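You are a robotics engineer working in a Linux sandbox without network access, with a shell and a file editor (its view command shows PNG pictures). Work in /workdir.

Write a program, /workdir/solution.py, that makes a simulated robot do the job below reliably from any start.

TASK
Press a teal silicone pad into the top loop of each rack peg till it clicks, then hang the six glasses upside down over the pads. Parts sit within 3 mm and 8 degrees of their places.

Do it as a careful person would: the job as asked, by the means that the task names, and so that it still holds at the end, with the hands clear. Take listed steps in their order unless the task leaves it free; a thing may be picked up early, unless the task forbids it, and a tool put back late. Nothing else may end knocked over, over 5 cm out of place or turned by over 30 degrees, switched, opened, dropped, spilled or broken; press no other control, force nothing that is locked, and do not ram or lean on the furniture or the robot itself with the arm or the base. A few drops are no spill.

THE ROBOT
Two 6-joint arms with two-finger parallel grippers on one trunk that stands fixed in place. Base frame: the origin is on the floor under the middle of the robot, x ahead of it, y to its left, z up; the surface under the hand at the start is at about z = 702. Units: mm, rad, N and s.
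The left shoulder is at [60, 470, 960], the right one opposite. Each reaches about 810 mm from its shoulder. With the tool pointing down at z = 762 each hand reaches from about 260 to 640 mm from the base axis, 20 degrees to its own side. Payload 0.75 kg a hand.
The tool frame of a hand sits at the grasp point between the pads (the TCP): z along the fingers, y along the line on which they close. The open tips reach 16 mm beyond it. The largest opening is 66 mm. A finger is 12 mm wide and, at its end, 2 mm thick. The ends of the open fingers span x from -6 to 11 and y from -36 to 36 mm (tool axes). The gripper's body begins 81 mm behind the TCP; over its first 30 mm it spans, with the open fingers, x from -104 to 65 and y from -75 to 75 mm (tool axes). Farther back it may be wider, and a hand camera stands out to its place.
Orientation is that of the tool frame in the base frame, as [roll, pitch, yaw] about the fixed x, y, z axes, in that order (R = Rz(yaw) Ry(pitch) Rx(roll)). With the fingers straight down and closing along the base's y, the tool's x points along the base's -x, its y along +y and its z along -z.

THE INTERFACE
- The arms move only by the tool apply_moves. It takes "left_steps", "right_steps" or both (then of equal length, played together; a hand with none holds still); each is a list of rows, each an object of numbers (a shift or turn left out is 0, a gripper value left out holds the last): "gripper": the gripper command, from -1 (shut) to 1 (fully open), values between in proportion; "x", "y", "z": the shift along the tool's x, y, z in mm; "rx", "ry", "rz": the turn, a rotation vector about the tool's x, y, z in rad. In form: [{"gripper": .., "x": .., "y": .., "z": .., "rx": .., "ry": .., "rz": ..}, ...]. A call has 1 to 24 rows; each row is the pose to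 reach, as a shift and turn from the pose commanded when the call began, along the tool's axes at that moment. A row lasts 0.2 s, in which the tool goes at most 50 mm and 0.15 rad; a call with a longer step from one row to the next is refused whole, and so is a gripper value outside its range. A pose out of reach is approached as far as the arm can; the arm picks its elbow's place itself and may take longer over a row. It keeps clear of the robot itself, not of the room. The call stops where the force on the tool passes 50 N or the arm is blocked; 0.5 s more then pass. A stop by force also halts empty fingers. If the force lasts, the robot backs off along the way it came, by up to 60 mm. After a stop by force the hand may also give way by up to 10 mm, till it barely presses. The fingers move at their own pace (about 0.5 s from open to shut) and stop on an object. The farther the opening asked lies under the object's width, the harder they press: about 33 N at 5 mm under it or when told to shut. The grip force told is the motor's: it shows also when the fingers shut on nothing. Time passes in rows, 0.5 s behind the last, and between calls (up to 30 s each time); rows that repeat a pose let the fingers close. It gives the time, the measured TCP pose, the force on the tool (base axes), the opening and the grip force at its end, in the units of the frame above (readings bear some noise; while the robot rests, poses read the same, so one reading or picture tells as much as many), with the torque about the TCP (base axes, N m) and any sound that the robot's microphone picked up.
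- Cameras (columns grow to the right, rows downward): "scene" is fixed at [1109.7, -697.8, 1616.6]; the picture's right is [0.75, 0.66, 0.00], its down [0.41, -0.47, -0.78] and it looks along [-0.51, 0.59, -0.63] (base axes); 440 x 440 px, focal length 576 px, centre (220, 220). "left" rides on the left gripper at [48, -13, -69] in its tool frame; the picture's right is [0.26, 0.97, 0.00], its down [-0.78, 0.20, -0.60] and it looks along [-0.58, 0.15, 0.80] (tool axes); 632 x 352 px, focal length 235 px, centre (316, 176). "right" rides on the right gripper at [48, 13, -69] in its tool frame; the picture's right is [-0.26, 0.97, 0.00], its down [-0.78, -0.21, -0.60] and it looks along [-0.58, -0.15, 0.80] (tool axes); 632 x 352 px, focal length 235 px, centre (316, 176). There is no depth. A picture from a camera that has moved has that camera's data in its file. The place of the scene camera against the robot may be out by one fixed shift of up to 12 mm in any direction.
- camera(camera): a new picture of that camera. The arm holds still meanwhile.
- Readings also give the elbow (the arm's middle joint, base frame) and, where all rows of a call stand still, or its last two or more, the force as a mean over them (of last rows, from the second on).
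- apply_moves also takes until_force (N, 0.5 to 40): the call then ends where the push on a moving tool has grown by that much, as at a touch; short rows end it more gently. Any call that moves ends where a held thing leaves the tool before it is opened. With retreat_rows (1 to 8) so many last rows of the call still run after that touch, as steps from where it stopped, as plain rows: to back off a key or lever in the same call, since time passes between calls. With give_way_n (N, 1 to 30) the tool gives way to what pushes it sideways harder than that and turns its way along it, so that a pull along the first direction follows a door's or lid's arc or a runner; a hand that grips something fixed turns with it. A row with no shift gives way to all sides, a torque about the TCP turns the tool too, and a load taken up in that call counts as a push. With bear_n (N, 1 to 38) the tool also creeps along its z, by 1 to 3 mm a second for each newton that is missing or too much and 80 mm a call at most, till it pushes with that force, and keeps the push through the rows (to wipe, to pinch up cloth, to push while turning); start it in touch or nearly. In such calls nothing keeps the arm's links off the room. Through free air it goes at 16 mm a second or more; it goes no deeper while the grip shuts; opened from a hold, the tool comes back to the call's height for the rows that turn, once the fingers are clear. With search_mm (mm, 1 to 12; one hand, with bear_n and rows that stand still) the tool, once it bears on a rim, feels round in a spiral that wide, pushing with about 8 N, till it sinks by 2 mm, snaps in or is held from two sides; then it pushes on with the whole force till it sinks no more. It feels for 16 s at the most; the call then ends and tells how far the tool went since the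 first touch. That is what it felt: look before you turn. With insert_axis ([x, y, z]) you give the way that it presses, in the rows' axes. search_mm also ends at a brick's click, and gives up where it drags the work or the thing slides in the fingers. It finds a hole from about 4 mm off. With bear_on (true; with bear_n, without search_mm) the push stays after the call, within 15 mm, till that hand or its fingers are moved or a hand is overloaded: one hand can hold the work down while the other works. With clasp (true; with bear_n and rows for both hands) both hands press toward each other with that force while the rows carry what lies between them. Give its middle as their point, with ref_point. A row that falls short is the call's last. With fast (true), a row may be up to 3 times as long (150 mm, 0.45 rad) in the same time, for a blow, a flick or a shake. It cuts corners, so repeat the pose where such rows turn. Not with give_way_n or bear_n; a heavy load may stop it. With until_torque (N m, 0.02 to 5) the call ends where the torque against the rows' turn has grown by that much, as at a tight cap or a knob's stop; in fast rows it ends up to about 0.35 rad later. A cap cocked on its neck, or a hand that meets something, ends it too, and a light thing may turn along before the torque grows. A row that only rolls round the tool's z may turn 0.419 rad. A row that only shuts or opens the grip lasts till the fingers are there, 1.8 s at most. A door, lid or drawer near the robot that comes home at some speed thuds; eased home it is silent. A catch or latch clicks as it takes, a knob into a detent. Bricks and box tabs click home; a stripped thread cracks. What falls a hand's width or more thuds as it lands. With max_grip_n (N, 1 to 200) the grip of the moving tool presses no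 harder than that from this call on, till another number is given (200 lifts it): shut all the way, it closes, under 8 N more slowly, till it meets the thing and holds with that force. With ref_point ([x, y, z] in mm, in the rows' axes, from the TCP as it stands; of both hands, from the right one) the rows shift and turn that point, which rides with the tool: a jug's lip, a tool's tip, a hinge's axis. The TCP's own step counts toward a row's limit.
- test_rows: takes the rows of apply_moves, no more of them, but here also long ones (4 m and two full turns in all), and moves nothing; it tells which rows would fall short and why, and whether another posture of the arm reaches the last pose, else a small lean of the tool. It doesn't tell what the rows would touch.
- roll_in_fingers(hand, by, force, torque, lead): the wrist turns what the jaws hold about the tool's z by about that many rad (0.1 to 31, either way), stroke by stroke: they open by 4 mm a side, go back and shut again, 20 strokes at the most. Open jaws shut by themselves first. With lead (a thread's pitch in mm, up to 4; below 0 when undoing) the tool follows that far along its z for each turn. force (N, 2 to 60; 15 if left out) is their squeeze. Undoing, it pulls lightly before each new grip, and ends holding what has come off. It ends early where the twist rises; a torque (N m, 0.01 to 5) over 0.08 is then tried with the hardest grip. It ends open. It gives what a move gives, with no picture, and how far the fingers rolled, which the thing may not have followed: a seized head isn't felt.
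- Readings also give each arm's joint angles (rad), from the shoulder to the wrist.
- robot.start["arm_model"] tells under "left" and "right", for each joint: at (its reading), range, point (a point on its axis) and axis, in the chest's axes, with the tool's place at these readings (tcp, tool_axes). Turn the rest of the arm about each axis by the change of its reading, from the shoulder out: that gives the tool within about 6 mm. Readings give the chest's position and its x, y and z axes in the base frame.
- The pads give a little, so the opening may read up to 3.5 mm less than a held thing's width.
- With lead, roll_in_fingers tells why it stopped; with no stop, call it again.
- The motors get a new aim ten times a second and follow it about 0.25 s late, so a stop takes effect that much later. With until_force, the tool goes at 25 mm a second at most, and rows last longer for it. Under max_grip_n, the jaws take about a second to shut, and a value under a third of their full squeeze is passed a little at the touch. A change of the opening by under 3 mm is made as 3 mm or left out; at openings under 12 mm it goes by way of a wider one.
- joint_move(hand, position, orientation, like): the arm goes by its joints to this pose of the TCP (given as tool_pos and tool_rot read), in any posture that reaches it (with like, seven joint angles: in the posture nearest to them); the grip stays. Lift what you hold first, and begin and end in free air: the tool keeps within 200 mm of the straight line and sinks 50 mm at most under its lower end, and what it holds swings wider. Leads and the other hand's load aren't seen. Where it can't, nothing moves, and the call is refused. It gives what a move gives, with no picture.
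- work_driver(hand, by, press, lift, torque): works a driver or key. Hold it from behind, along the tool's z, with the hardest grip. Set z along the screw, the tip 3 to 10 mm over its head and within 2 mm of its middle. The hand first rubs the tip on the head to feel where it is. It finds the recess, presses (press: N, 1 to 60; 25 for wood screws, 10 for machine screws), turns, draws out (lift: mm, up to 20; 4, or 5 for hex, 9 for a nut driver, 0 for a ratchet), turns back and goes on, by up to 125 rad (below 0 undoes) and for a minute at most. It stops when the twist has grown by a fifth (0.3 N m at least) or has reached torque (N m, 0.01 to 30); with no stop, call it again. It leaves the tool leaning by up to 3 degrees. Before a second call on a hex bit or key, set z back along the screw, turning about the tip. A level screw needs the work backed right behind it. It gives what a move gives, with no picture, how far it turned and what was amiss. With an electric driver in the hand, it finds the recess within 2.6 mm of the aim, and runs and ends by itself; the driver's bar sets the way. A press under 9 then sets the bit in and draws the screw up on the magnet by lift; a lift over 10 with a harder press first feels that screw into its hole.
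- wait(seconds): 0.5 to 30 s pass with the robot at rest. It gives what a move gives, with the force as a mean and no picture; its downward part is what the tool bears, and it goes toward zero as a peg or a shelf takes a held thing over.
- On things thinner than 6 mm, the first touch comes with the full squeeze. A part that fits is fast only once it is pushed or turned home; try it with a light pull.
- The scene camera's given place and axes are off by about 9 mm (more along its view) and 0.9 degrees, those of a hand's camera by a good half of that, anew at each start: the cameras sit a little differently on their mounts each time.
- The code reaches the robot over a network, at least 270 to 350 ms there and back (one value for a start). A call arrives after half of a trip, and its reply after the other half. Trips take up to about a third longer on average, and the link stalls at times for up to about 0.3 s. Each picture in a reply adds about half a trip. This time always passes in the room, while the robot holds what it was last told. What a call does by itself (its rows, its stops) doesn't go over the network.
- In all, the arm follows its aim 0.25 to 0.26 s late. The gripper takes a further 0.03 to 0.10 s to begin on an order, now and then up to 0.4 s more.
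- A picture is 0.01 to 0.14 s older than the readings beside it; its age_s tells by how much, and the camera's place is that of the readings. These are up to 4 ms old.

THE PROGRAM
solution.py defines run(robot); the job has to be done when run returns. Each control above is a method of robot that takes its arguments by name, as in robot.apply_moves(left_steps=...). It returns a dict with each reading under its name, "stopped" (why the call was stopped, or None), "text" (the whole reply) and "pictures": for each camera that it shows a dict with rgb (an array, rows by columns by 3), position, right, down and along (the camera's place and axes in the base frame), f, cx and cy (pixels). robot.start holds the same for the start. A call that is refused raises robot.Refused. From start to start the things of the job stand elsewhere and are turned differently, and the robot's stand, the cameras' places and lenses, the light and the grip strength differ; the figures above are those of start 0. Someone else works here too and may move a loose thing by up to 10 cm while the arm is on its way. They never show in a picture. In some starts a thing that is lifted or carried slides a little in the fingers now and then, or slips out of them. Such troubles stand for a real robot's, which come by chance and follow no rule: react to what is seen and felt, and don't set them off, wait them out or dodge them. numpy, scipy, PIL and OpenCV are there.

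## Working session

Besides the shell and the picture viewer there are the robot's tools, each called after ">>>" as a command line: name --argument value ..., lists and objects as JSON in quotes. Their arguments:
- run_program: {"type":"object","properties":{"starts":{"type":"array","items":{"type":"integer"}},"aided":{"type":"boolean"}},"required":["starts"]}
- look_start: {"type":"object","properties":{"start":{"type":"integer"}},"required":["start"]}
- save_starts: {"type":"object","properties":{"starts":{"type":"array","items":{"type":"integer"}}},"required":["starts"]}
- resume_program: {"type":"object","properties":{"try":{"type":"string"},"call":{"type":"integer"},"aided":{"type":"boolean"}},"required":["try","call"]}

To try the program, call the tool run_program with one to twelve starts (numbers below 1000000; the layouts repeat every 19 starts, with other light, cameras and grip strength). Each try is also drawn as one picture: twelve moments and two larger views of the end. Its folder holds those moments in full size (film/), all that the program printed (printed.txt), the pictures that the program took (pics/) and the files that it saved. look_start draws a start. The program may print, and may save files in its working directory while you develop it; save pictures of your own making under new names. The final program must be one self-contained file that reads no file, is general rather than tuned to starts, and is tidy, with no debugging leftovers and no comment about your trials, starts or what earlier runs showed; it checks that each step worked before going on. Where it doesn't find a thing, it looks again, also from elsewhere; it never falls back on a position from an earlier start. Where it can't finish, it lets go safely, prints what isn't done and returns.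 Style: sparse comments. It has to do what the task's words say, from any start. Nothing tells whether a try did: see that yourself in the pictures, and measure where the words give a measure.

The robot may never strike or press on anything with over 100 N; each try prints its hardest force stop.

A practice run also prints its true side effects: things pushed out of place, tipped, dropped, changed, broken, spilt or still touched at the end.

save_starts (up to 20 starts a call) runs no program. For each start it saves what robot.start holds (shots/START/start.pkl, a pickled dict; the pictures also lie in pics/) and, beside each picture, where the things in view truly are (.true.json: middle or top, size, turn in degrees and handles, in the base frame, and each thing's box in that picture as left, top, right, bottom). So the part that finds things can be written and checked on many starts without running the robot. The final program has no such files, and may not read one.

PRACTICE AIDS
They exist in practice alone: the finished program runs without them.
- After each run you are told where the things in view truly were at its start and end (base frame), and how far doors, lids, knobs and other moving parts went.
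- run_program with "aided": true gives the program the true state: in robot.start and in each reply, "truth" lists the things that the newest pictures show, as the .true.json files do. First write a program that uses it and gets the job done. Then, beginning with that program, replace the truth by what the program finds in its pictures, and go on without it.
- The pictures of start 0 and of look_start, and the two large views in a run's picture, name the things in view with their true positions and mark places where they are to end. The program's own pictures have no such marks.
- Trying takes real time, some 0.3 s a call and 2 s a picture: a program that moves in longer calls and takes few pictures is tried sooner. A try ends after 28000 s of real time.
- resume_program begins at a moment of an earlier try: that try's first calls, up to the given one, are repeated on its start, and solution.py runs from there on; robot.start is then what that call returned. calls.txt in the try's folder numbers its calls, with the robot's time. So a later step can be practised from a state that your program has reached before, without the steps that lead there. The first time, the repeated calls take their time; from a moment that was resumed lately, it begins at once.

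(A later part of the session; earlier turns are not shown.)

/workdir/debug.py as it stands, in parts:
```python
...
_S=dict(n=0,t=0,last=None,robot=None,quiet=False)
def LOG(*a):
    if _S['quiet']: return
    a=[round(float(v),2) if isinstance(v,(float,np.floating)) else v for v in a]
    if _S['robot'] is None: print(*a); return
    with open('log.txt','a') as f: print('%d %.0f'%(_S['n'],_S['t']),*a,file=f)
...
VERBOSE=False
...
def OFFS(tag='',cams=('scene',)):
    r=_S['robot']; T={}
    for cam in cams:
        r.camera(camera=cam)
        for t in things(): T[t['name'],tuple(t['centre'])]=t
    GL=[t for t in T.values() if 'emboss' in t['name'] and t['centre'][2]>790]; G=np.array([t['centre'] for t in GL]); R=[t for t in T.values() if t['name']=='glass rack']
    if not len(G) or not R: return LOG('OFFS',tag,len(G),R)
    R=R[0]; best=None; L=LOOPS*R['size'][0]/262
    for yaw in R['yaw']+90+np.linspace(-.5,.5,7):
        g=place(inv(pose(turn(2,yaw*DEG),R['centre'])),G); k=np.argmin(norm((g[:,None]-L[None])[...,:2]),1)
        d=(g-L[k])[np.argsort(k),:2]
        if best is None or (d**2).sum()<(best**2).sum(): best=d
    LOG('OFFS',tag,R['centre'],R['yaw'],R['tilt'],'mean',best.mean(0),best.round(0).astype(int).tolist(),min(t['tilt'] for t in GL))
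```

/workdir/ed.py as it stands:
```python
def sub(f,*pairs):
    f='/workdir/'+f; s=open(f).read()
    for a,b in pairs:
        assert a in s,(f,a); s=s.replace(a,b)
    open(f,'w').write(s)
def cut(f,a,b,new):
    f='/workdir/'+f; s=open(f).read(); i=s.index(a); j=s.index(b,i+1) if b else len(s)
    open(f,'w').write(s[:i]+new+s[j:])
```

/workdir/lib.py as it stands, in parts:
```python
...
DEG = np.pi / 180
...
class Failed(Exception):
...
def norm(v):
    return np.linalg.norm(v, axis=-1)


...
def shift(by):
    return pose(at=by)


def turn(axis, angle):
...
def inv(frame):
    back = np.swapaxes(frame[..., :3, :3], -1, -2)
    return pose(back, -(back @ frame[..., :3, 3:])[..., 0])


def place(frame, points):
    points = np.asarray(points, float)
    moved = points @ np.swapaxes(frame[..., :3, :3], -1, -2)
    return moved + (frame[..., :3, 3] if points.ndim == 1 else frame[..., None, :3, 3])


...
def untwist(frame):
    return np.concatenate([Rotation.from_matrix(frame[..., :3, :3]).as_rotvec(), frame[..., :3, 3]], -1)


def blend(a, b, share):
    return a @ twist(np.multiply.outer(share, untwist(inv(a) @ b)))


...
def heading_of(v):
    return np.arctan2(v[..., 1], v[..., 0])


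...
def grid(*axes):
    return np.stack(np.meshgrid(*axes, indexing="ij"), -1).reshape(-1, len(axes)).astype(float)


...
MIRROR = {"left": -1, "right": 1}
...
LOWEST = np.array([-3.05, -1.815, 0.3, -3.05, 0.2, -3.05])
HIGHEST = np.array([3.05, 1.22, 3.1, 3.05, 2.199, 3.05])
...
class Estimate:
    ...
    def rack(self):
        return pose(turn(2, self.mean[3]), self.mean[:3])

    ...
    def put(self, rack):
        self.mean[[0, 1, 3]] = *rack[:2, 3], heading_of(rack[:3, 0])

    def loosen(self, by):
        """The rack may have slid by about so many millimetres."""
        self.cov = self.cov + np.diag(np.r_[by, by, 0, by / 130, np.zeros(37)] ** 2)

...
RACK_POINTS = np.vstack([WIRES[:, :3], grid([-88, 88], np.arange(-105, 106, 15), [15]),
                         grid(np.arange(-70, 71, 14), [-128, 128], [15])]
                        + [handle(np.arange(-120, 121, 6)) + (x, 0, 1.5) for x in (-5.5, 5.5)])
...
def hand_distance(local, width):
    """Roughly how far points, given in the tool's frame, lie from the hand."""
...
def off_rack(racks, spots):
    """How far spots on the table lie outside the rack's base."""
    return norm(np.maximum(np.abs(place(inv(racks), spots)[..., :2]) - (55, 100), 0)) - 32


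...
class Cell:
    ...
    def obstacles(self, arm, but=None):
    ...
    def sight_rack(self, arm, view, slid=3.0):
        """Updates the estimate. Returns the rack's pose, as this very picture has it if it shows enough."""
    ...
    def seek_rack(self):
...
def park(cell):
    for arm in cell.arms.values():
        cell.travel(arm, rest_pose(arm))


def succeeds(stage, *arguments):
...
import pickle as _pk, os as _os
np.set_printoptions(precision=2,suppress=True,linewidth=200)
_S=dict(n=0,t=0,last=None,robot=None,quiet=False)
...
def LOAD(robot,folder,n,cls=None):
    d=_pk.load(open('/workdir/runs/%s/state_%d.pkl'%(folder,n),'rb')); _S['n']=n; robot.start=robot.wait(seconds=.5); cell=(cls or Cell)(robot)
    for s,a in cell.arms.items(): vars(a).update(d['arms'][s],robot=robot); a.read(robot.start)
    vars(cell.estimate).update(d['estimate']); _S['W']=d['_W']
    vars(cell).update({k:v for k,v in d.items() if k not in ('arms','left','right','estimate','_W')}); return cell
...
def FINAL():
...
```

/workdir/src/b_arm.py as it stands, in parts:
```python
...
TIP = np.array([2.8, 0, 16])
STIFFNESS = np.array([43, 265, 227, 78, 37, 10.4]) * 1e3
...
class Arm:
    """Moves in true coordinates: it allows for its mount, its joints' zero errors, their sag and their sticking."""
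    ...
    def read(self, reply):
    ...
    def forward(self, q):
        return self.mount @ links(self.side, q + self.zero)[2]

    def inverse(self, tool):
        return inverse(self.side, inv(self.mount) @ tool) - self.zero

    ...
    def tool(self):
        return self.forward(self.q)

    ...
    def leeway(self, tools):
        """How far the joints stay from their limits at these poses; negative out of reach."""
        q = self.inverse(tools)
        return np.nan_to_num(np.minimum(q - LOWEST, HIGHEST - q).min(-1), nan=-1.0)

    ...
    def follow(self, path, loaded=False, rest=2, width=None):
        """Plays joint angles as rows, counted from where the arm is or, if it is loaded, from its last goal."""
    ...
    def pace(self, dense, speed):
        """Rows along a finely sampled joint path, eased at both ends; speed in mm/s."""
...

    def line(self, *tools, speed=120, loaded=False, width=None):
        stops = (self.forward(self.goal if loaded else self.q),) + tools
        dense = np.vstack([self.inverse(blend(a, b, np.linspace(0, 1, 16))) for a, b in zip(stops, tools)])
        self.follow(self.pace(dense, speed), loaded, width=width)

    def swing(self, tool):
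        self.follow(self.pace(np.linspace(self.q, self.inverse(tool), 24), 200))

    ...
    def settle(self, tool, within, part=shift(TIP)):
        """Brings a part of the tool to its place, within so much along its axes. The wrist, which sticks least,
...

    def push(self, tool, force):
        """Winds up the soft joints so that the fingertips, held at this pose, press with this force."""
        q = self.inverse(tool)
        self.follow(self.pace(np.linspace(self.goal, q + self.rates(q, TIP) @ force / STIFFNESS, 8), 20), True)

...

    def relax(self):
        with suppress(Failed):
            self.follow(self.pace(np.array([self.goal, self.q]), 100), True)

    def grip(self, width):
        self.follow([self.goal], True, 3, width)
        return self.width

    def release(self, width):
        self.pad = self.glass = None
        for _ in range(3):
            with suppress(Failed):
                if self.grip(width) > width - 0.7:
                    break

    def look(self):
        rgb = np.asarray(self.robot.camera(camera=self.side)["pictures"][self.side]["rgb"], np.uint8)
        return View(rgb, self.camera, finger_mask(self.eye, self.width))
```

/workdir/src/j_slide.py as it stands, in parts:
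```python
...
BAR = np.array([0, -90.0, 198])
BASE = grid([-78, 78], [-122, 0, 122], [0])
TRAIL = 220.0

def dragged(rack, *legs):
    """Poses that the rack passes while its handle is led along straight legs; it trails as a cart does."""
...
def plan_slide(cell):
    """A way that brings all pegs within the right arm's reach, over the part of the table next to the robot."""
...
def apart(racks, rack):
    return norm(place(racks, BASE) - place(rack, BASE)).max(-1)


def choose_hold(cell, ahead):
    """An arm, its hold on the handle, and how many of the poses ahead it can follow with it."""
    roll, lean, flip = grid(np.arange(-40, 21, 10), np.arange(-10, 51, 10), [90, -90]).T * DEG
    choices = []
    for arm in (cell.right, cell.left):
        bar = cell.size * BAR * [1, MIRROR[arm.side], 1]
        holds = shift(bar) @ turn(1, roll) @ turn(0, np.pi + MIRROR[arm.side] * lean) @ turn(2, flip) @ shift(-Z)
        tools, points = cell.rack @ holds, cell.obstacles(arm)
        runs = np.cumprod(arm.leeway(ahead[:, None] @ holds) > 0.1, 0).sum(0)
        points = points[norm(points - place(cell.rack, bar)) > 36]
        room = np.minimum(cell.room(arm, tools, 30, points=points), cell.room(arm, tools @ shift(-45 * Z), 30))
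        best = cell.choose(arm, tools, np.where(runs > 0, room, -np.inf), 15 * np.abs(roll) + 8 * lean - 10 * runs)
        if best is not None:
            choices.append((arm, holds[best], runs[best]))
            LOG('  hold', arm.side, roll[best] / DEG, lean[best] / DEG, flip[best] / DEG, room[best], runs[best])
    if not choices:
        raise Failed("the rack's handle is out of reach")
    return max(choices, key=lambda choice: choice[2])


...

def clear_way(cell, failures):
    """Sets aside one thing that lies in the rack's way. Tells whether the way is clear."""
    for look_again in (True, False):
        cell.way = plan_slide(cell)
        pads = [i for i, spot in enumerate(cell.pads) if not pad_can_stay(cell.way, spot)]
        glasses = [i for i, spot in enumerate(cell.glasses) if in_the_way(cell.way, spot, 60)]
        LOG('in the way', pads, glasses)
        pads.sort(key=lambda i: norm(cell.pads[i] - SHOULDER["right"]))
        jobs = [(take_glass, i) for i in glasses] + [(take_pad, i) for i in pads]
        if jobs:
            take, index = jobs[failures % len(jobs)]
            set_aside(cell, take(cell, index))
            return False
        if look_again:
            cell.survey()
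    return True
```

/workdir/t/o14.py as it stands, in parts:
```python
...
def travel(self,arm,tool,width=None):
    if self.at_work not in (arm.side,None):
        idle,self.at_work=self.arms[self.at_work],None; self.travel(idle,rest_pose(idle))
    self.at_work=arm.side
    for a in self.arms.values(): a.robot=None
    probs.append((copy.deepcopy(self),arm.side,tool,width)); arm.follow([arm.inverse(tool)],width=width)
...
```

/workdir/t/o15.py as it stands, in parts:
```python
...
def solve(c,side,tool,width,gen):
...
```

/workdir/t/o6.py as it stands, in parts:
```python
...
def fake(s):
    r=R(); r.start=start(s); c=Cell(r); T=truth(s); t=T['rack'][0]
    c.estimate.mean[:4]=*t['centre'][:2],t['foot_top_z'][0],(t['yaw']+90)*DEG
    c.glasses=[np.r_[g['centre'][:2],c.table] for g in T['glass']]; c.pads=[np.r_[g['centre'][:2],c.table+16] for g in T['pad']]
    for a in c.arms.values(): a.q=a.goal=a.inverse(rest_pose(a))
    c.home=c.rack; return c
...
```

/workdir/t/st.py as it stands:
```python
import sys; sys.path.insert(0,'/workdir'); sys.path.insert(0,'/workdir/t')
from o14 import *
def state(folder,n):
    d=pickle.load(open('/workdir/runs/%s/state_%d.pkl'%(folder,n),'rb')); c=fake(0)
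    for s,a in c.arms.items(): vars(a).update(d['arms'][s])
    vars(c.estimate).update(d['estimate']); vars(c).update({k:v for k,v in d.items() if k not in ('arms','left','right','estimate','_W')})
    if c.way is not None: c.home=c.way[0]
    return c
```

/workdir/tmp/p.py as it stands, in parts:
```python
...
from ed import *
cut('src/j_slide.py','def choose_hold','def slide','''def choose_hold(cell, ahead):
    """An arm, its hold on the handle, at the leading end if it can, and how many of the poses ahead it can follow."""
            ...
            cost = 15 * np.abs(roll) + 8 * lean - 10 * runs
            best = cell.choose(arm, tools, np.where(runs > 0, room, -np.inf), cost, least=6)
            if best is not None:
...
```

```bash
cd /workdir && cat ed.py && python - <<'EOF'
from ed import *
sub('src/b_arm.py','''    def line(self, *tools, speed=120, loaded=False, width=None):
        stops = (self.forward(self.goal if loaded else self.q),) + tools
        dense = np.vstack([self.inverse(blend(a, b, np.linspace(0, 1, 16))) for a, b in zip(stops, tools)])
        self.follow(self.pace(dense, speed), loaded, width=width)
''','''    def route(self, stops, speed):
        legs = [self.inverse(blend(a, b, np.linspace(0, 1, 16))) for a, b in zip(stops, stops[1:])]
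        return self.pace(np.vstack(legs), speed)

    def line(self, *tools, speed=120, loaded=False, width=None):
        self.follow(self.route([self.forward(self.goal if loaded else self.q), *tools], speed), loaded, width=width)
''')
s=open('src/b_arm.py').read()
a=s.index('    def push(self'); b=s.index('    def relax(')
s=s[:a]+'''    def wound_up(self, q, force):
        """The goal at which the soft joints, held at these angles, make the fingertips exert this force."""
        return np.clip(q + self.rates(q, TIP) @ force / STIFFNESS, LOWEST, HIGHEST)

    def exerted(self):
        rates = self.rates(self.q, TIP)
        return np.linalg.solve(rates.T / STIFFNESS @ rates, (self.goal - self.q) @ rates)

    def push(self, tool, force, speed=20):
        self.follow(self.pace(np.linspace(self.goal, self.wound_up(self.inverse(tool), force), 8), speed), True)

    def drag(self, tools, lift=7):
        """Raises a heavy load a little, leads it slowly along these poses and eases it down again."""
        tools = shift(lift * Z) @ tools
        for _ in range(6):
            self.push(tools[0], self.exerted(), speed=10)
            LOG('  lift', (self.tool - tools[0])[:3, 3], self.exerted(), self.width)
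            if self.tool[2, 3] > tools[0, 2, 3] - 1.5:
                break
        path = self.route(tools, 15)
        for part in np.array_split(path, len(path) // 14 + 1):
            if self.width < 2 or norm(self.exerted()) > 38:
                break
            goals = np.array([self.wound_up(q, self.exerted()) for q in part])
            self.follow(goals + np.linspace(self.goal - goals[0], 0, len(goals) + 1)[1:], True, 0)
            LOG('  lag', (self.tool - self.forward(part[-1]))[:3, 3], self.exerted(), self.width)
            LOG(OFFS()) if VERBOSE else 0
        self.push(shift(-lift * Z) @ self.tool, np.zeros(3), speed=8)

'''+s[b:]
open('src/b_arm.py','w').write(s)
s=open('src/j_slide.py').read()
a=s.index('def choose_hold'); b=s.index('def clear_way')
s=s[:a]+'''def choose_hold(cell, end, ahead):
    """An arm, its hold on this end of the handle, and how many of the poses ahead it can follow with it."""
    roll, lean, flip = grid(np.arange(-40, 21, 10), np.arange(-10, 51, 10), [90, -90]).T * DEG
    bar, choices = place(end, cell.size * BAR), []
    for arm in (cell.right, cell.left):
        holds = shift(bar) @ turn(1, roll) @ turn(0, np.pi + MIRROR[arm.side] * lean) @ turn(2, flip) @ shift(-Z)
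        tools, points = cell.rack @ holds, cell.obstacles(arm)
        ease = np.min([arm.leeway(shift(15 * Z) @ ahead[:, None] @ holds @ shift(-back * Z)) for back in (0, 45)], 0)
        runs = np.cumprod(ease > 0.1, 0).sum(0)
        points = points[norm(points - place(cell.rack, bar)) > 36]
        room = np.minimum(cell.room(arm, tools, 26, points=points), cell.room(arm, tools @ shift(-45 * Z), 26))
        cost = 15 * np.abs(roll) + 8 * lean - 10 * runs
        best = cell.choose(arm, tools, np.where(runs > 1, room, -np.inf), cost, least=8)
        if best is not None:
            choices.append((arm, holds[best], runs[best]))
            LOG('  hold', arm.side, bar[1], roll[best] / DEG, lean[best] / DEG, flip[best] / DEG, room[best], runs[best], len(ahead))
    if not choices:
        raise Failed("the rack's handle is out of reach")
    return max(choices, key=lambda choice: choice[2])


def lead_end(cell, end, spots):
    """Leads one end of the handle toward the last of these spots. That end is raised, since a rack that scrapes
    along on its front edge judders, and its glasses wander."""
    spots = np.c_[spots[:, :2], np.full(len(spots), cell.table + BAR[2])]
    ahead = dragged(cell.rack @ end, *[(spot[None], 2 + 6 // len(spots)) for spot in spots])[0] @ end
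    arm, hold, count = choose_hold(cell, end, ahead)
    ahead = inv(cell.rack) @ ahead[:count]
    cell.travel(arm, cell.rack @ hold @ shift(-45 * Z), width=26)
    cell.sight_rack(arm, arm.look())
    try:
        arm.line(cell.rack @ hold, speed=60)
        arm.settle(cell.rack @ hold, 1.0)
        if 2 < arm.grip(0) < 12:
            arm.drag(cell.rack @ ahead @ inv(cell.rack) @ arm.tool)
    finally:
        cell.estimate.put(arm.tool @ inv(hold))
        cell.estimate.loosen(10)
        arm.relax()
        arm.release(26)
        arm.line(arm.tool @ shift(-45 * Z), speed=60)


def slide(cell, way, ends, near_enough):
    """Leads the first of the rack's ends along the way, hold after hold, and then the other one to its place."""
    for allowed in near_enough + np.array([0, 0, 0, 5, 5, 10]):
        cell.seek_rack()
        LOG('slide: off', apart(way[-1], cell.rack), cell.rack[:2, 3], heading_of(cell.rack[:3, 0]) / DEG)
        LOG(OFFS()) if cell.hung else 0
        if apart(way[-1], cell.rack) < allowed:
            return True
        spots = place(way[:, None] @ ends, BAR)
        gaps = norm((spots - place(cell.rack @ ends, BAR))[..., :2])
        first = gaps[-1, 0] > min(gaps[-1, 1], 25)
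        onward = min(np.argmin(gaps[:, 0]) + 2, len(way) - 1) if first else -1
        lead_end(cell, ends[1 - first], spots[onward:, 1 - first])
    raise Failed("the rack doesn't slide to its place")


def bring_rack(cell, failures):
    return slide(cell, cell.way, ENDS, 20 + 10 * failures)


def return_rack(cell, failures):
    return cell.way is None or slide(cell, cell.way[::-1], ENDS[::-1], 35 + 5 * failures)


'''+s[b:]
s=s.replace("TRAIL = 220.0","ENDS = turn(2, [0, np.pi])\nTRAIL = 220.0")
open('src/j_slide.py','w').write(s)
EOF
sed -i "s/    r=_S\['robot'\]; T={}\$/    r=_S['robot']; T={}\n    if r is None or _S.get('W') is None: return/" debug.py; sed -i "s/^def LOG(\*a):/def LOG(*a):\n    if len(a)==1 and a[0] is None: return/" debug.py
python build.py; cat > t/o30.py <<'EOF'
import sys; sys.path.insert(0,'/workdir'); sys.path.insert(0,'/workdir/t')
from o14 import *
Cell.seek_rack=lambda s:None; Cell.sight_rack=lambda *a:None; Arm.look=lambda s:None
Arm.grip=lambda s,w:(setattr(s,'width',max(w,6)),s.width)[1]
ch=lib.choose_hold
def choose(c,end,ahead):
    arm,hold,count=ch(c,end,ahead); sw.append(ahead[:count])
    out.append('%s%s%d/%d(%d,%d)'%(arm.side[0],'NF'[int(hold[1,3]>0)],count,len(ahead),np.arctan2(hold[0,2],-hold[2,2])/DEG*1.001,np.arcsin(hold[1,2])/DEG*1.001)); return arm,hold,count
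lib.choose_hold=choose
for s in range(19):
    c=fake(s); c.pads=[]; c.way=plan_slide(c); out=[]; c.glasses=[]; sw=[]
    for f in (bring_rack,return_rack,bring_rack):
        try: f(c,0)
        except Failed as e: out.append(str(e))
        out.append('off %d |'%apart(c.way[-1 if f is bring_rack else 0],c.rack))
        c.padded=set(range(6)); c.hung={p:0 for p in range(6)}
    print(s,*out,'sweep',off_rack(c.way,place(np.vstack(sw),BASE).reshape(-1,3)).min(0).max().round())
EOF
python t/o30.py
```

```text
def sub(f,*pairs):
    f='/workdir/'+f; s=open(f).read()
    for a,b in pairs:
        assert a in s,(f,a); s=s.replace(a,b)
    open(f,'w').write(s)
def cut(f,a,b,new):
    f='/workdir/'+f; s=open(f).read(); i=s.index(a); j=s.index(b,i+1) if b else len(s)
    open(f,'w').write(s[:i]+new+s[j:])Traceback (most recent call last):
  File "<stdin>", line 2, in <module>
  File "/workdir/ed.py", line 3, in sub
    for a,b in pairs:
        ^^^
ValueError: too many values to unpack (expected 2)
Traceback (most recent call last):
  File "/workdir/t/o30.py", line 13, in <module>
    try: f(c,0)
         ~^^^^^
  File "/workdir/lib.py", line 1473, in bring_rack
    return slide(cell, cell.way, failures)
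  File "/workdir/lib.py", line 1455, in slide
    arm, hold, count = choose_hold(cell, ahead)
                       ~~~~~~~~~~~^^^^^^^^^^^^^
TypeError: choose() missing 1 required positional argument: 'ahead'
```

```bash
cd /workdir && python - <<'EOF'
from ed import *
cut('src/b_arm.py','    def line(self','    def swing(','''    def route(self, stops, speed):
        legs = [self.inverse(blend(a, b, np.linspace(0, 1, 16))) for a, b in zip(stops, stops[1:])]
        return self.pace(np.vstack(legs), speed)

    def line(self, *tools, speed=120, loaded=False, width=None):
        self.follow(self.route([self.forward(self.goal if loaded else self.q), *tools], speed), loaded, width=width)

''')
cut('src/b_arm.py','    def push(self','    def relax(','''    def wound_up(self, q, force):
        """The goal at which the soft joints, held at these angles, make the fingertips exert this force."""
        return np.clip(q + self.rates(q, TIP) @ force / STIFFNESS, LOWEST, HIGHEST)

    def exerted(self):
        rates = self.rates(self.q, TIP)
        return np.linalg.solve(rates.T / STIFFNESS @ rates, (self.goal - self.q) @ rates)

    def push(self, tool, force, speed=20):
        self.follow(self.pace(np.linspace(self.goal, self.wound_up(self.inverse(tool), force), 8), speed), True)

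    def drag(self, tools, lift=7):
        """Raises a heavy load a little, leads it slowly along these poses and eases it down again."""
        tools = shift(lift * Z) @ tools
        for _ in range(6):
            self.push(tools[0], self.exerted(), speed=10)
            LOG('  lift', (self.tool - tools[0])[:3, 3], self.exerted(), self.width)
            if self.tool[2, 3] > tools[0, 2, 3] - 1.5:
                break
        path = self.route(tools, 15)
        for part in np.array_split(path, len(path) // 14 + 1):
            if self.width < 2 or norm(self.exerted()) > 38:
                break
            goals = np.array([self.wound_up(q, self.exerted()) for q in part])
            self.follow(goals + np.linspace(self.goal - goals[0], 0, len(goals) + 1)[1:], True, 0)
            LOG('  lag', (self.tool - self.forward(part[-1]))[:3, 3], self.exerted(), self.width)
            LOG(OFFS()) if VERBOSE else 0
        self.push(shift(-lift * Z) @ self.tool, np.zeros(3), speed=8)

''')
cut('src/j_slide.py','def choose_hold','def clear_way','''def choose_hold(cell, end, ahead):
    """An arm, its hold on this end of the handle, and how many of the poses ahead it can follow with it."""
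    roll, lean, flip = grid(np.arange(-40, 21, 10), np.arange(-10, 51, 10), [90, -90]).T * DEG
    bar, choices = place(end, cell.size * BAR), []
    for arm in (cell.right, cell.left):
        holds = shift(bar) @ turn(1, roll) @ turn(0, np.pi + MIRROR[arm.side] * lean) @ turn(2, flip) @ shift(-Z)
        tools, points = cell.rack @ holds, cell.obstacles(arm)
        ease = np.min([arm.leeway(shift(15 * Z) @ ahead[:, None] @ holds @ shift(-back * Z)) for back in (0, 45)], 0)
        runs = np.cumprod(ease > 0.1, 0).sum(0)
        points = points[norm(points - place(cell.rack, bar)) > 36]
        room = np.minimum(cell.room(arm, tools, 26, points=points), cell.room(arm, tools @ shift(-45 * Z), 26))
        cost = 15 * np.abs(roll) + 8 * lean - 10 * runs
        best = cell.choose(arm, tools, np.where(runs > 1, room, -np.inf), cost, least=8)
        if best is not None:
            choices.append((arm, holds[best], runs[best]))
            LOG('  hold', arm.side, bar[1], roll[best] / DEG, lean[best] / DEG, flip[best] / DEG, room[best], runs[best], len(ahead))
    if not choices:
        raise Failed("the rack's handle is out of reach")
    return max(choices, key=lambda choice: choice[2])


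def lead_end(cell, end, spots):
    """Leads one end of the handle toward the last of these spots. That end is raised, since a rack that scrapes
    along on its front edge judders, and its glasses wander."""
    spots = np.c_[spots[:, :2], np.full(len(spots), cell.table + BAR[2])]
    ahead = dragged(cell.rack @ end, *[(spot[None], 2 + 6 // len(spots)) for spot in spots])[0] @ end
    arm, hold, count = choose_hold(cell, end, ahead)
    ahead = inv(cell.rack) @ ahead[:count]
    cell.travel(arm, cell.rack @ hold @ shift(-45 * Z), width=26)
    cell.sight_rack(arm, arm.look())
    try:
        arm.line(cell.rack @ hold, speed=60)
        arm.settle(cell.rack @ hold, 1.0)
        if 2 < arm.grip(0) < 12:
            arm.drag(cell.rack @ ahead @ inv(cell.rack) @ arm.tool)
    finally:
        cell.estimate.put(arm.tool @ inv(hold))
        cell.estimate.loosen(10)
        arm.relax()
        arm.release(26)
        arm.line(arm.tool @ shift(-45 * Z), speed=60)


def slide(cell, way, ends, near_enough):
    """Leads the first of the rack's ends along the way, hold after hold, and then the other one to its place."""
    for allowed in near_enough + np.array([0, 0, 0, 5, 5, 10]):
        cell.seek_rack()
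        LOG('slide: off', apart(way[-1], cell.rack), cell.rack[:2, 3], heading_of(cell.rack[:3, 0]) / DEG)
        LOG(OFFS()) if cell.hung else 0
        if apart(way[-1], cell.rack) < allowed:
            return True
        spots = place(way[:, None] @ ends, BAR)
        gaps = norm((spots - place(cell.rack @ ends, BAR))[..., :2])
        first = gaps[-1, 0] > min(gaps[-1, 1], 25)
        onward = min(np.argmin(gaps[:, 0]) + 2, len(way) - 1) if first else -1
        lead_end(cell, ends[1 - first], spots[onward:, 1 - first])
    raise Failed("the rack doesn't slide to its place")


def bring_rack(cell, failures):
    return slide(cell, cell.way, ENDS, 20 + 10 * failures)


def return_rack(cell, failures):
    return cell.way is None or slide(cell, cell.way[::-1], ENDS[::-1], 35 + 5 * failures)


''')
sub('src/j_slide.py',("TRAIL = 220.0","ENDS = turn(2, [0, np.pi])\nTRAIL = 220.0"))
EOF
python build.py; python t/o30.py; grep -n "def put" -A8 src/d_rack.py
```

```text
0 rN15/15(30,0) off 0 | rF9/15(20,20) lF11/11(20,-10) rN8/8(20,10) off 26 | rN15/15(20,20) off 6 | sweep 27.0
1 rN15/15(0,10) off 0 | lF15/15(30,-10) rN8/8(0,10) off 32 | rN15/15(0,10) off 15 | sweep 32.0
2 rN15/15(40,10) off 0 | lF15/15(30,-30) lN8/8(10,-20) off 26 | lN8/15(30,-20) rN13/13(0,-10) off 4 | sweep 27.0
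3 rN15/15(10,0) off 0 | rF10/15(0,20) the rack's handle is out of reach off 216 | rN10/10(0,-10) off 6 | sweep 16.0
4 rN15/15(30,0) off 0 | rF5/15(0,20) lF10/10(30,0) rN8/8(30,0) lF8/8(20,-30) off 8 | rN15/15(30,0) off 0 | sweep 40.0
5 rN15/15(40,0) off 0 | rF9/15(30,20) lF11/11(20,-10) rN8/8(30,10) off 32 | rN15/15(30,10) off 8 | sweep 32.0
6 rN15/15(40,20) off 0 | rF7/15(20,20) lF8/8(30,0) rN5/8(10,40) rN4/8(10,50) the rack's handle is out of reach off 42 | rN14/14(10,50) off 4 | sweep 30.0
7 rN15/15(20,0) off 0 | rF7/15(0,20) the rack's handle is out of reach off 238 | rN10/10(0,-10) off 2 | sweep 1.0
8 rN15/15(0,0) off 0 | rF13/15(0,20) rN8/8(0,0) rF8/8(30,20) off 10 | rN15/15(0,0) off 0 | sweep 39.0
9 rN15/15(0,0) off 0 | rF15/15(10,20) rN8/8(0,0) off 34 | rN15/15(0,0) off 17 | sweep 34.0
10 rN15/15(40,0) off 0 | lF15/15(30,-30) rN8/8(20,20) off 26 | rN15/15(20,20) off 6 | sweep 28.0
11 rN15/15(10,10) off 0 | rF11/15(10,20) lF10/10(30,0) rN8/8(0,20) off 28 | rN15/15(10,10) off 9 | sweep 29.0
12 rN15/15(40,0) off 0 | rF9/15(20,20) lF11/11(30,-10) rN8/8(20,20) off 32 | rN15/15(30,10) off 8 | sweep 32.0
13 rN15/15(40,10) off 0 | lF15/15(30,-30) rN8/8(20,30) off 23 | rN15/15(10,50) off 4 | sweep 25.0
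14 rN15/15(40,0) off 0 | rF9/15(20,20) lF11/11(20,-10) rN8/8(10,30) off 27 | rN15/15(20,20) off 6 | sweep 28.0
15 rN15/15(40,0) off 0 | rF9/15(20,20) lF11/11(30,-10) rN8/8(30,0) off 34 | rN15/15(30,10) off 9 | sweep 33.0
16 rN15/15(30,0) off 0 | lF15/15(30,-20) rN8/8(10,20) off 32 | rN15/15(20,10) off 10 | sweep 32.0
17 rN15/15(30,0) off 0 | lF15/15(30,-40) rN8/8(20,10) off 31 | rN15/15(20,20) off 8 | sweep 31.0
18 rN15/15(20,0) off 0 | rF12/15(20,20) lF9/9(30,0) rN8/8(20,-10) off 27 | rN15/15(0,20) off 9 | sweep 28.0
148:    def put(self, rack):
149-        self.mean[[0, 1, 3]] = *rack[:2, 3], heading_of(rack[:3, 0])
150-
151-    def loosen(self, by):
152-        """The rack may have slid by about so many millimetres."""
153-        self.cov = self.cov + np.diag(np.r_[by, by, 0, by / 130, np.zeros(37)] ** 2)
154-
155-    def sight(self, arm, rgb, least):
156-        guess = self.expected(self.mean, arm.side, arm.q)
```

```bash
cd /workdir && cat > /tmp/x.py <<'EOF'
import sys; sys.path.insert(0,'/workdir/t')
from st import *
c=fake(3); c.pads=[]; c.glasses=[]; c.padded=set(range(6)); c.hung={p:0 for p in range(6)}
P=place(inv(c.rack),c.obstacles(c.right)); n=len(RACK_POINTS)
for e in (0,1):
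  bar=place(ENDS[e],BAR)
  for side in ('right','left'):
   for flip in (90,-90):
    print('NF'[e],side,flip,'rows roll -50..-20, cols lean -10..50')
    for roll in (-50,-40,-30,-20):
        lean=np.arange(-10,51,10)*DEG
        H=shift(bar)@turn(1,roll*DEG)@turn(0,np.pi+MIRROR[side]*lean)@turn(2,flip*DEG)@shift(-Z)
        R=P[:n][norm(P[:n]-bar)>36]
        print('  ',hand_distance(place(inv(H),R),26).min(1).round().astype(int),hand_distance(place(inv(H),P[n:]),26).min(1).round().astype(int))
for s in (3,7,6):
    c=fake(s); c.pads=[]; w=plan_slide(c); print(s,place(w@ENDS[1],BAR)[::2,:2].round().tolist(),place(w,BAR)[::3,:2].round().tolist())
EOF
python /tmp/x.py
```

```text
N right 90 rows roll -50..-20, cols lean -10..50
   [20 25 26 25 24 21 17] [ 0 -1 -1 -2 -4 -5 -5]
   [20 25 27 27 26 23 20] [6 5 4 3 2 1 0]
   [20 25 28 28 27 25 22] [11 10  9  8  6  5  3]
   [20 25 28 29 28 26 23] [12 12 11 10  8  7  5]
N right -90 rows roll -50..-20, cols lean -10..50
   [19 23 26 26 25 22 18] [ 0 -1 -1 -2 -4 -5 -5]
   [19 23 26 26 25 23 20] [6 5 4 3 2 1 0]
   [19 23 26 26 26 24 21] [11 10  9  8  6  5  3]
   [19 23 26 27 26 25 22] [12 12 11 10  9  7  5]
N left 90 rows roll -50..-20, cols lean -10..50
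   [ 26  25  20  15   8 -10 -18] [ -1  -1   0   1   0  -8 -11]
   [ 27  25  20  15   7 -10 -20] [ 4  5  6  7  7 -1 -2]
   [ 28  25  20  17   7 -11 -22] [ 9 10 11 11 11  8  4]
   [ 28  25  20  15   6 -11 -21] [11 12 12 13 12 12  7]
N left -90 rows roll -50..-20, cols lean -10..50
   [26 23 19 15  4 -5 -5] [ -1  -1   0   1   0  -8 -11]
   [26 23 19 14  3 -9 -8] [ 4  5  6  7  7 -1 -2]
   [26 23 19 13  2 -9 -8] [ 9 10 11 11 10  9  5]
   [26 23 19 12  1 -9 -8] [11 12 12 13 12 11  8]
F right 90 rows roll -50..-20, cols lean -10..50
   [26 23 19 15  4 -5 -5] [  0  -1  -1  -2  -2  -2 -12]
   [26 23 19 14  3 -9 -8] [ 5  5  5  5  4  4 -5]
   [26 23 19 13  2 -9 -8] [10 10 10  9  8  7  4]
   [26 23 19 12  1 -9 -8] [12 12 11 10 10  9  8]
F right -90 rows roll -50..-20, cols lean -10..50
   [ 26  25  20  15   8 -10 -18] [  0  -1  -1  -2  -2  -2 -12]
   [ 27  25  20  15   7 -10 -20] [ 5  5  5  5  4  4 -5]
   [ 28  25  20  17   7 -11 -22] [10 10 10  9  8  7  4]
   [ 28  25  20  15   6 -11 -21] [12 12 11 11 10  9  8]
F left 90 rows roll -50..-20, cols lean -10..50
   [19 23 26 26 25 22 18] [-1 -1  0 -1 -1  0  1]
   [19 23 26 26 25 23 20] [5 5 5 6 5 5 6]
   [19 23 26 26 26 24 21] [10 10 10 10  9  9  9]
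   [19 23 26 27 26 25 22] [11 12 12 11 11 11 10]
F left -90 rows roll -50..-20, cols lean -10..50
   [20 25 26 25 24 21 17] [-1 -1  0 -1 -1  0  1]
   [20 25 27 27 26 23 20] [5 5 5 6 5 5 6]
   [20 25 28 28 27 25 22] [10 10 10 10  9  9  9]
   [20 25 28 29 28 26 23] [11 12 12 11 10  9  9]
3 [[547.0, -8.0], [550.0, -24.0], [547.0, -32.0], [540.0, -36.0], [530.0, -46.0], [517.0, -60.0], [499.0, -77.0], [477.0, -95.0]] [[573.0, -186.0], [576.0, -211.0], [515.0, -215.0], [454.0, -218.0], [392.0, -222.0], [331.0, -226.0]]
7 [[567.0, 29.0], [566.0, 12.0], [562.0, -1.0], [553.0, -14.0], [541.0, -31.0], [524.0, -51.0], [503.0, -72.0], [478.0, -94.0]] [[589.0, -149.0], [572.0, -177.0], [512.0, -189.0], [452.0, -201.0], [391.0, -213.0], [331.0, -226.0]]
6 [[593.0, 170.0], [582.0, 143.0], [565.0, 102.0], [547.0, 54.0], [525.0, 7.0], [501.0, -39.0], [475.0, -85.0], [448.0, -131.0]] [[625.0, -8.0], [530.0, -50.0], [483.0, -114.0], [436.0, -179.0], [389.0, -243.0], [341.0, -308.0]]
```

```bash
cd /workdir && python - <<'EOF'
from ed import *
sub('src/j_slide.py',("""    return norm(place(racks, BASE) - place(rack, BASE)).max(-1)
""","""    step = inv(rack) @ racks
    return np.hypot(norm(step[..., :2, 3]), 110 * heading_of(step[..., :3, 0]))
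"""),(", 26, points",", 20, points"),("Z), 26))","Z), 20))"),("width=26","width=20"),("release(26)","release(20)"),("least=8)","least=6)"),
("20 + 10 * failures","15 + 8 * failures"),("35 + 5 * failures","33 + 4 * failures"))
EOF
python build.py; python t/o30.py
```

```text
0 rN15/15(30,0) off 0 | lF15/15(40,-20) rN8/8(20,10) off 16 | rN15/15(20,20) off 4 | sweep 27.0
1 rN15/15(0,10) off 0 | lF15/15(30,-10) rN8/8(10,0) off 20 | rN15/15(10,0) off 10 | sweep 32.0
2 rN15/15(40,10) off 0 | lF15/15(30,-30) rN8/8(30,30) off 16 | rN15/15(40,20) off 2 | sweep 27.0
3 rN15/15(10,0) off 0 | rF15/15(40,30) rN8/8(0,10) off 29 | rN15/15(0,10) rF8/8(0,0) off 2 | sweep 39.0
4 rN15/15(30,0) off 0 | lF15/15(40,0) rN8/8(30,0) off 29 | rN15/15(30,10) off 11 | sweep 40.0
5 rN15/15(40,0) off 0 | lF15/15(40,-20) rN8/8(30,10) off 20 | rN15/15(30,20) off 5 | sweep 32.0
6 rN15/15(40,20) off 0 | lF15/15(40,-20) rN8/8(40,20) off 18 | rN15/15(40,20) off 3 | sweep 30.0
7 rN15/15(20,0) off 0 | lF15/15(40,0) rN8/8(10,10) off 26 | rN15/15(10,10) off 11 | sweep 37.0
8 rN15/15(0,0) off 0 | lF15/15(40,0) rN8/8(0,0) off 26 | rN15/15(0,0) off 14 | sweep 37.0
9 rN15/15(0,0) off 0 | rF15/15(10,20) rN8/8(0,0) off 21 | rN15/15(0,0) off 10 | sweep 34.0
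10 rN15/15(40,0) off 0 | lF15/15(30,-30) rN8/8(20,20) off 16 | rN15/15(30,20) off 3 | sweep 28.0
11 rN15/15(10,10) off 0 | lF15/15(40,-20) rN8/8(10,10) off 17 | rN15/15(10,10) off 5 | sweep 29.0
12 rN15/15(40,0) off 0 | lF15/15(40,-30) rN8/8(20,20) off 20 | rN15/15(30,20) off 5 | sweep 32.0
13 rN15/15(40,10) off 0 | lF15/15(30,-30) rN8/8(20,30) off 14 | rN15/15(30,20) off 2 | sweep 25.0
14 rN15/15(40,0) off 0 | lF15/15(40,-20) rN8/8(10,30) off 17 | rN15/15(20,20) off 4 | sweep 28.0
15 rN15/15(40,0) off 0 | rF10/15(0,30) lF9/9(30,-10) rN8/8(30,0) off 21 | rN15/15(30,10) off 6 | sweep 33.0
16 rN15/15(30,0) off 0 | lF15/15(30,-20) rN8/8(10,20) off 20 | rN15/15(20,10) off 6 | sweep 32.0
17 rN15/15(30,0) off 0 | lF15/15(40,-20) rN8/8(20,10) off 19 | rN15/15(20,20) off 5 | sweep 31.0
18 rN15/15(20,0) off 0 | lF15/15(40,-20) rN8/8(20,-10) off 17 | rN15/15(10,10) off 5 | sweep 28.0
```

```bash
cd /workdir && python - <<'EOF'
from ed import *
sub('src/j_slide.py',("""    cell.sight_rack(arm, arm.look())
    try:
        arm.line(cell.rack @ hold, speed=60)
        arm.settle(cell.rack @ hold, 1.0)
        if 2 < arm.grip(0) < 12:
            arm.drag(cell.rack @ ahead @ inv(cell.rack) @ arm.tool)
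""","""    rack = cell.sight_rack(arm, arm.look())
    LOG('  seen', untwist(inv(cell.rack) @ rack) * [57, 57, 57, 1, 1, 1])
    try:
        for back in (22, 0):
            arm.line(rack @ hold @ shift(-back * Z), speed=40)
            arm.settle(rack @ hold @ shift(-back * Z), (3, 1.2, 2))
        if 2 < arm.grip(0) < 12:
            LOG(OFFS('grip')) if VERBOSE else 0
            arm.drag(cell.rack @ ahead @ inv(cell.rack) @ arm.tool)
"""))
EOF
cat > t/e30.py <<'EOF'
FROM=('068_start12',673); VERBOSE=True
def _run(robot):
    cell=LOAD(robot,*FROM); cell.home=cell.way[0]
    succeeds(persist,cell,return_rack); park(cell); FINAL()
EOF
python build.py t/e30.py
```

```text
(no output)
```

>>> resume_program --try "068_start12" --call 673 --aided true

```text
start 12: the program ran to its end; ended at 1924 s after 204 calls; force stops 7, the hardest at 50 N; side effects: drip tray was pushed out of place; picture: runs/080_start12/film.png
truly, at the start (base frame, mm): embossed glass middle [375.0, 415.0, 748.0], turned -102.0 degrees; embossed glass middle [510.0, 428.0, 748.0], turned -69.0 degrees; embossed glass middle [401.0, 299.0, 748.0], turned 99.0 degrees; embossed glass middle [557.0, 191.0, 748.0], turned 30.0 degrees; embossed glass middle [520.0, 316.0, 748.0], turned -84.0 degrees; embossed glass middle [758.0, 328.0, 748.0], turned -66.0 degrees; silicone pad middle [624.0, -192.0, 704.0], turned -137.0 degrees; silicone pad middle [509.0, -183.0, 704.0], turned 108.0 degrees; silicone pad middle [404.0, -7.0, 704.0], turned 83.0 degrees; silicone pad middle [584.0, -353.0, 704.0], turned 80.0 degrees; silicone pad middle [450.0, -90.0, 704.0], turned -59.0 degrees; silicone pad middle [476.0, -311.0, 704.0], turned -98.0 degrees; glass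 rack middle [593.0, 11.0, 811.0], turned -78.0 degrees; drip tray middle [593.0, 11.0, 704.0], turned -78.0 degrees
truly, at the end (base frame, mm): embossed glass middle [499.0, -162.0, 831.0], turned -171.0 degrees; embossed glass middle [554.0, -85.0, 831.0], turned -177.0 degrees; embossed glass middle [395.0, -87.0, 831.0], turned -173.0 degrees; embossed glass middle [450.0, -9.0, 831.0], turned 11.0 degrees; embossed glass middle [446.0, -239.0, 831.0], turned -131.0 degrees; embossed glass middle [343.0, -167.0, 831.0], turned 77.0 degrees; glass rack middle [456.0, -108.0, 811.0], turned -126.0 degrees
truly, parts that move: tea box flap turns from 0 (shut) to 160 (open) degrees: 134.4 at the start, 134.4 to 134.4 on the way, 134.4 at the end
Broke off a step: the left arm was stopped in row 4 (left hand): the force on the tool passed its limit at 50 N (the readings are from after the stop); the commanded pose is now the measured one
```

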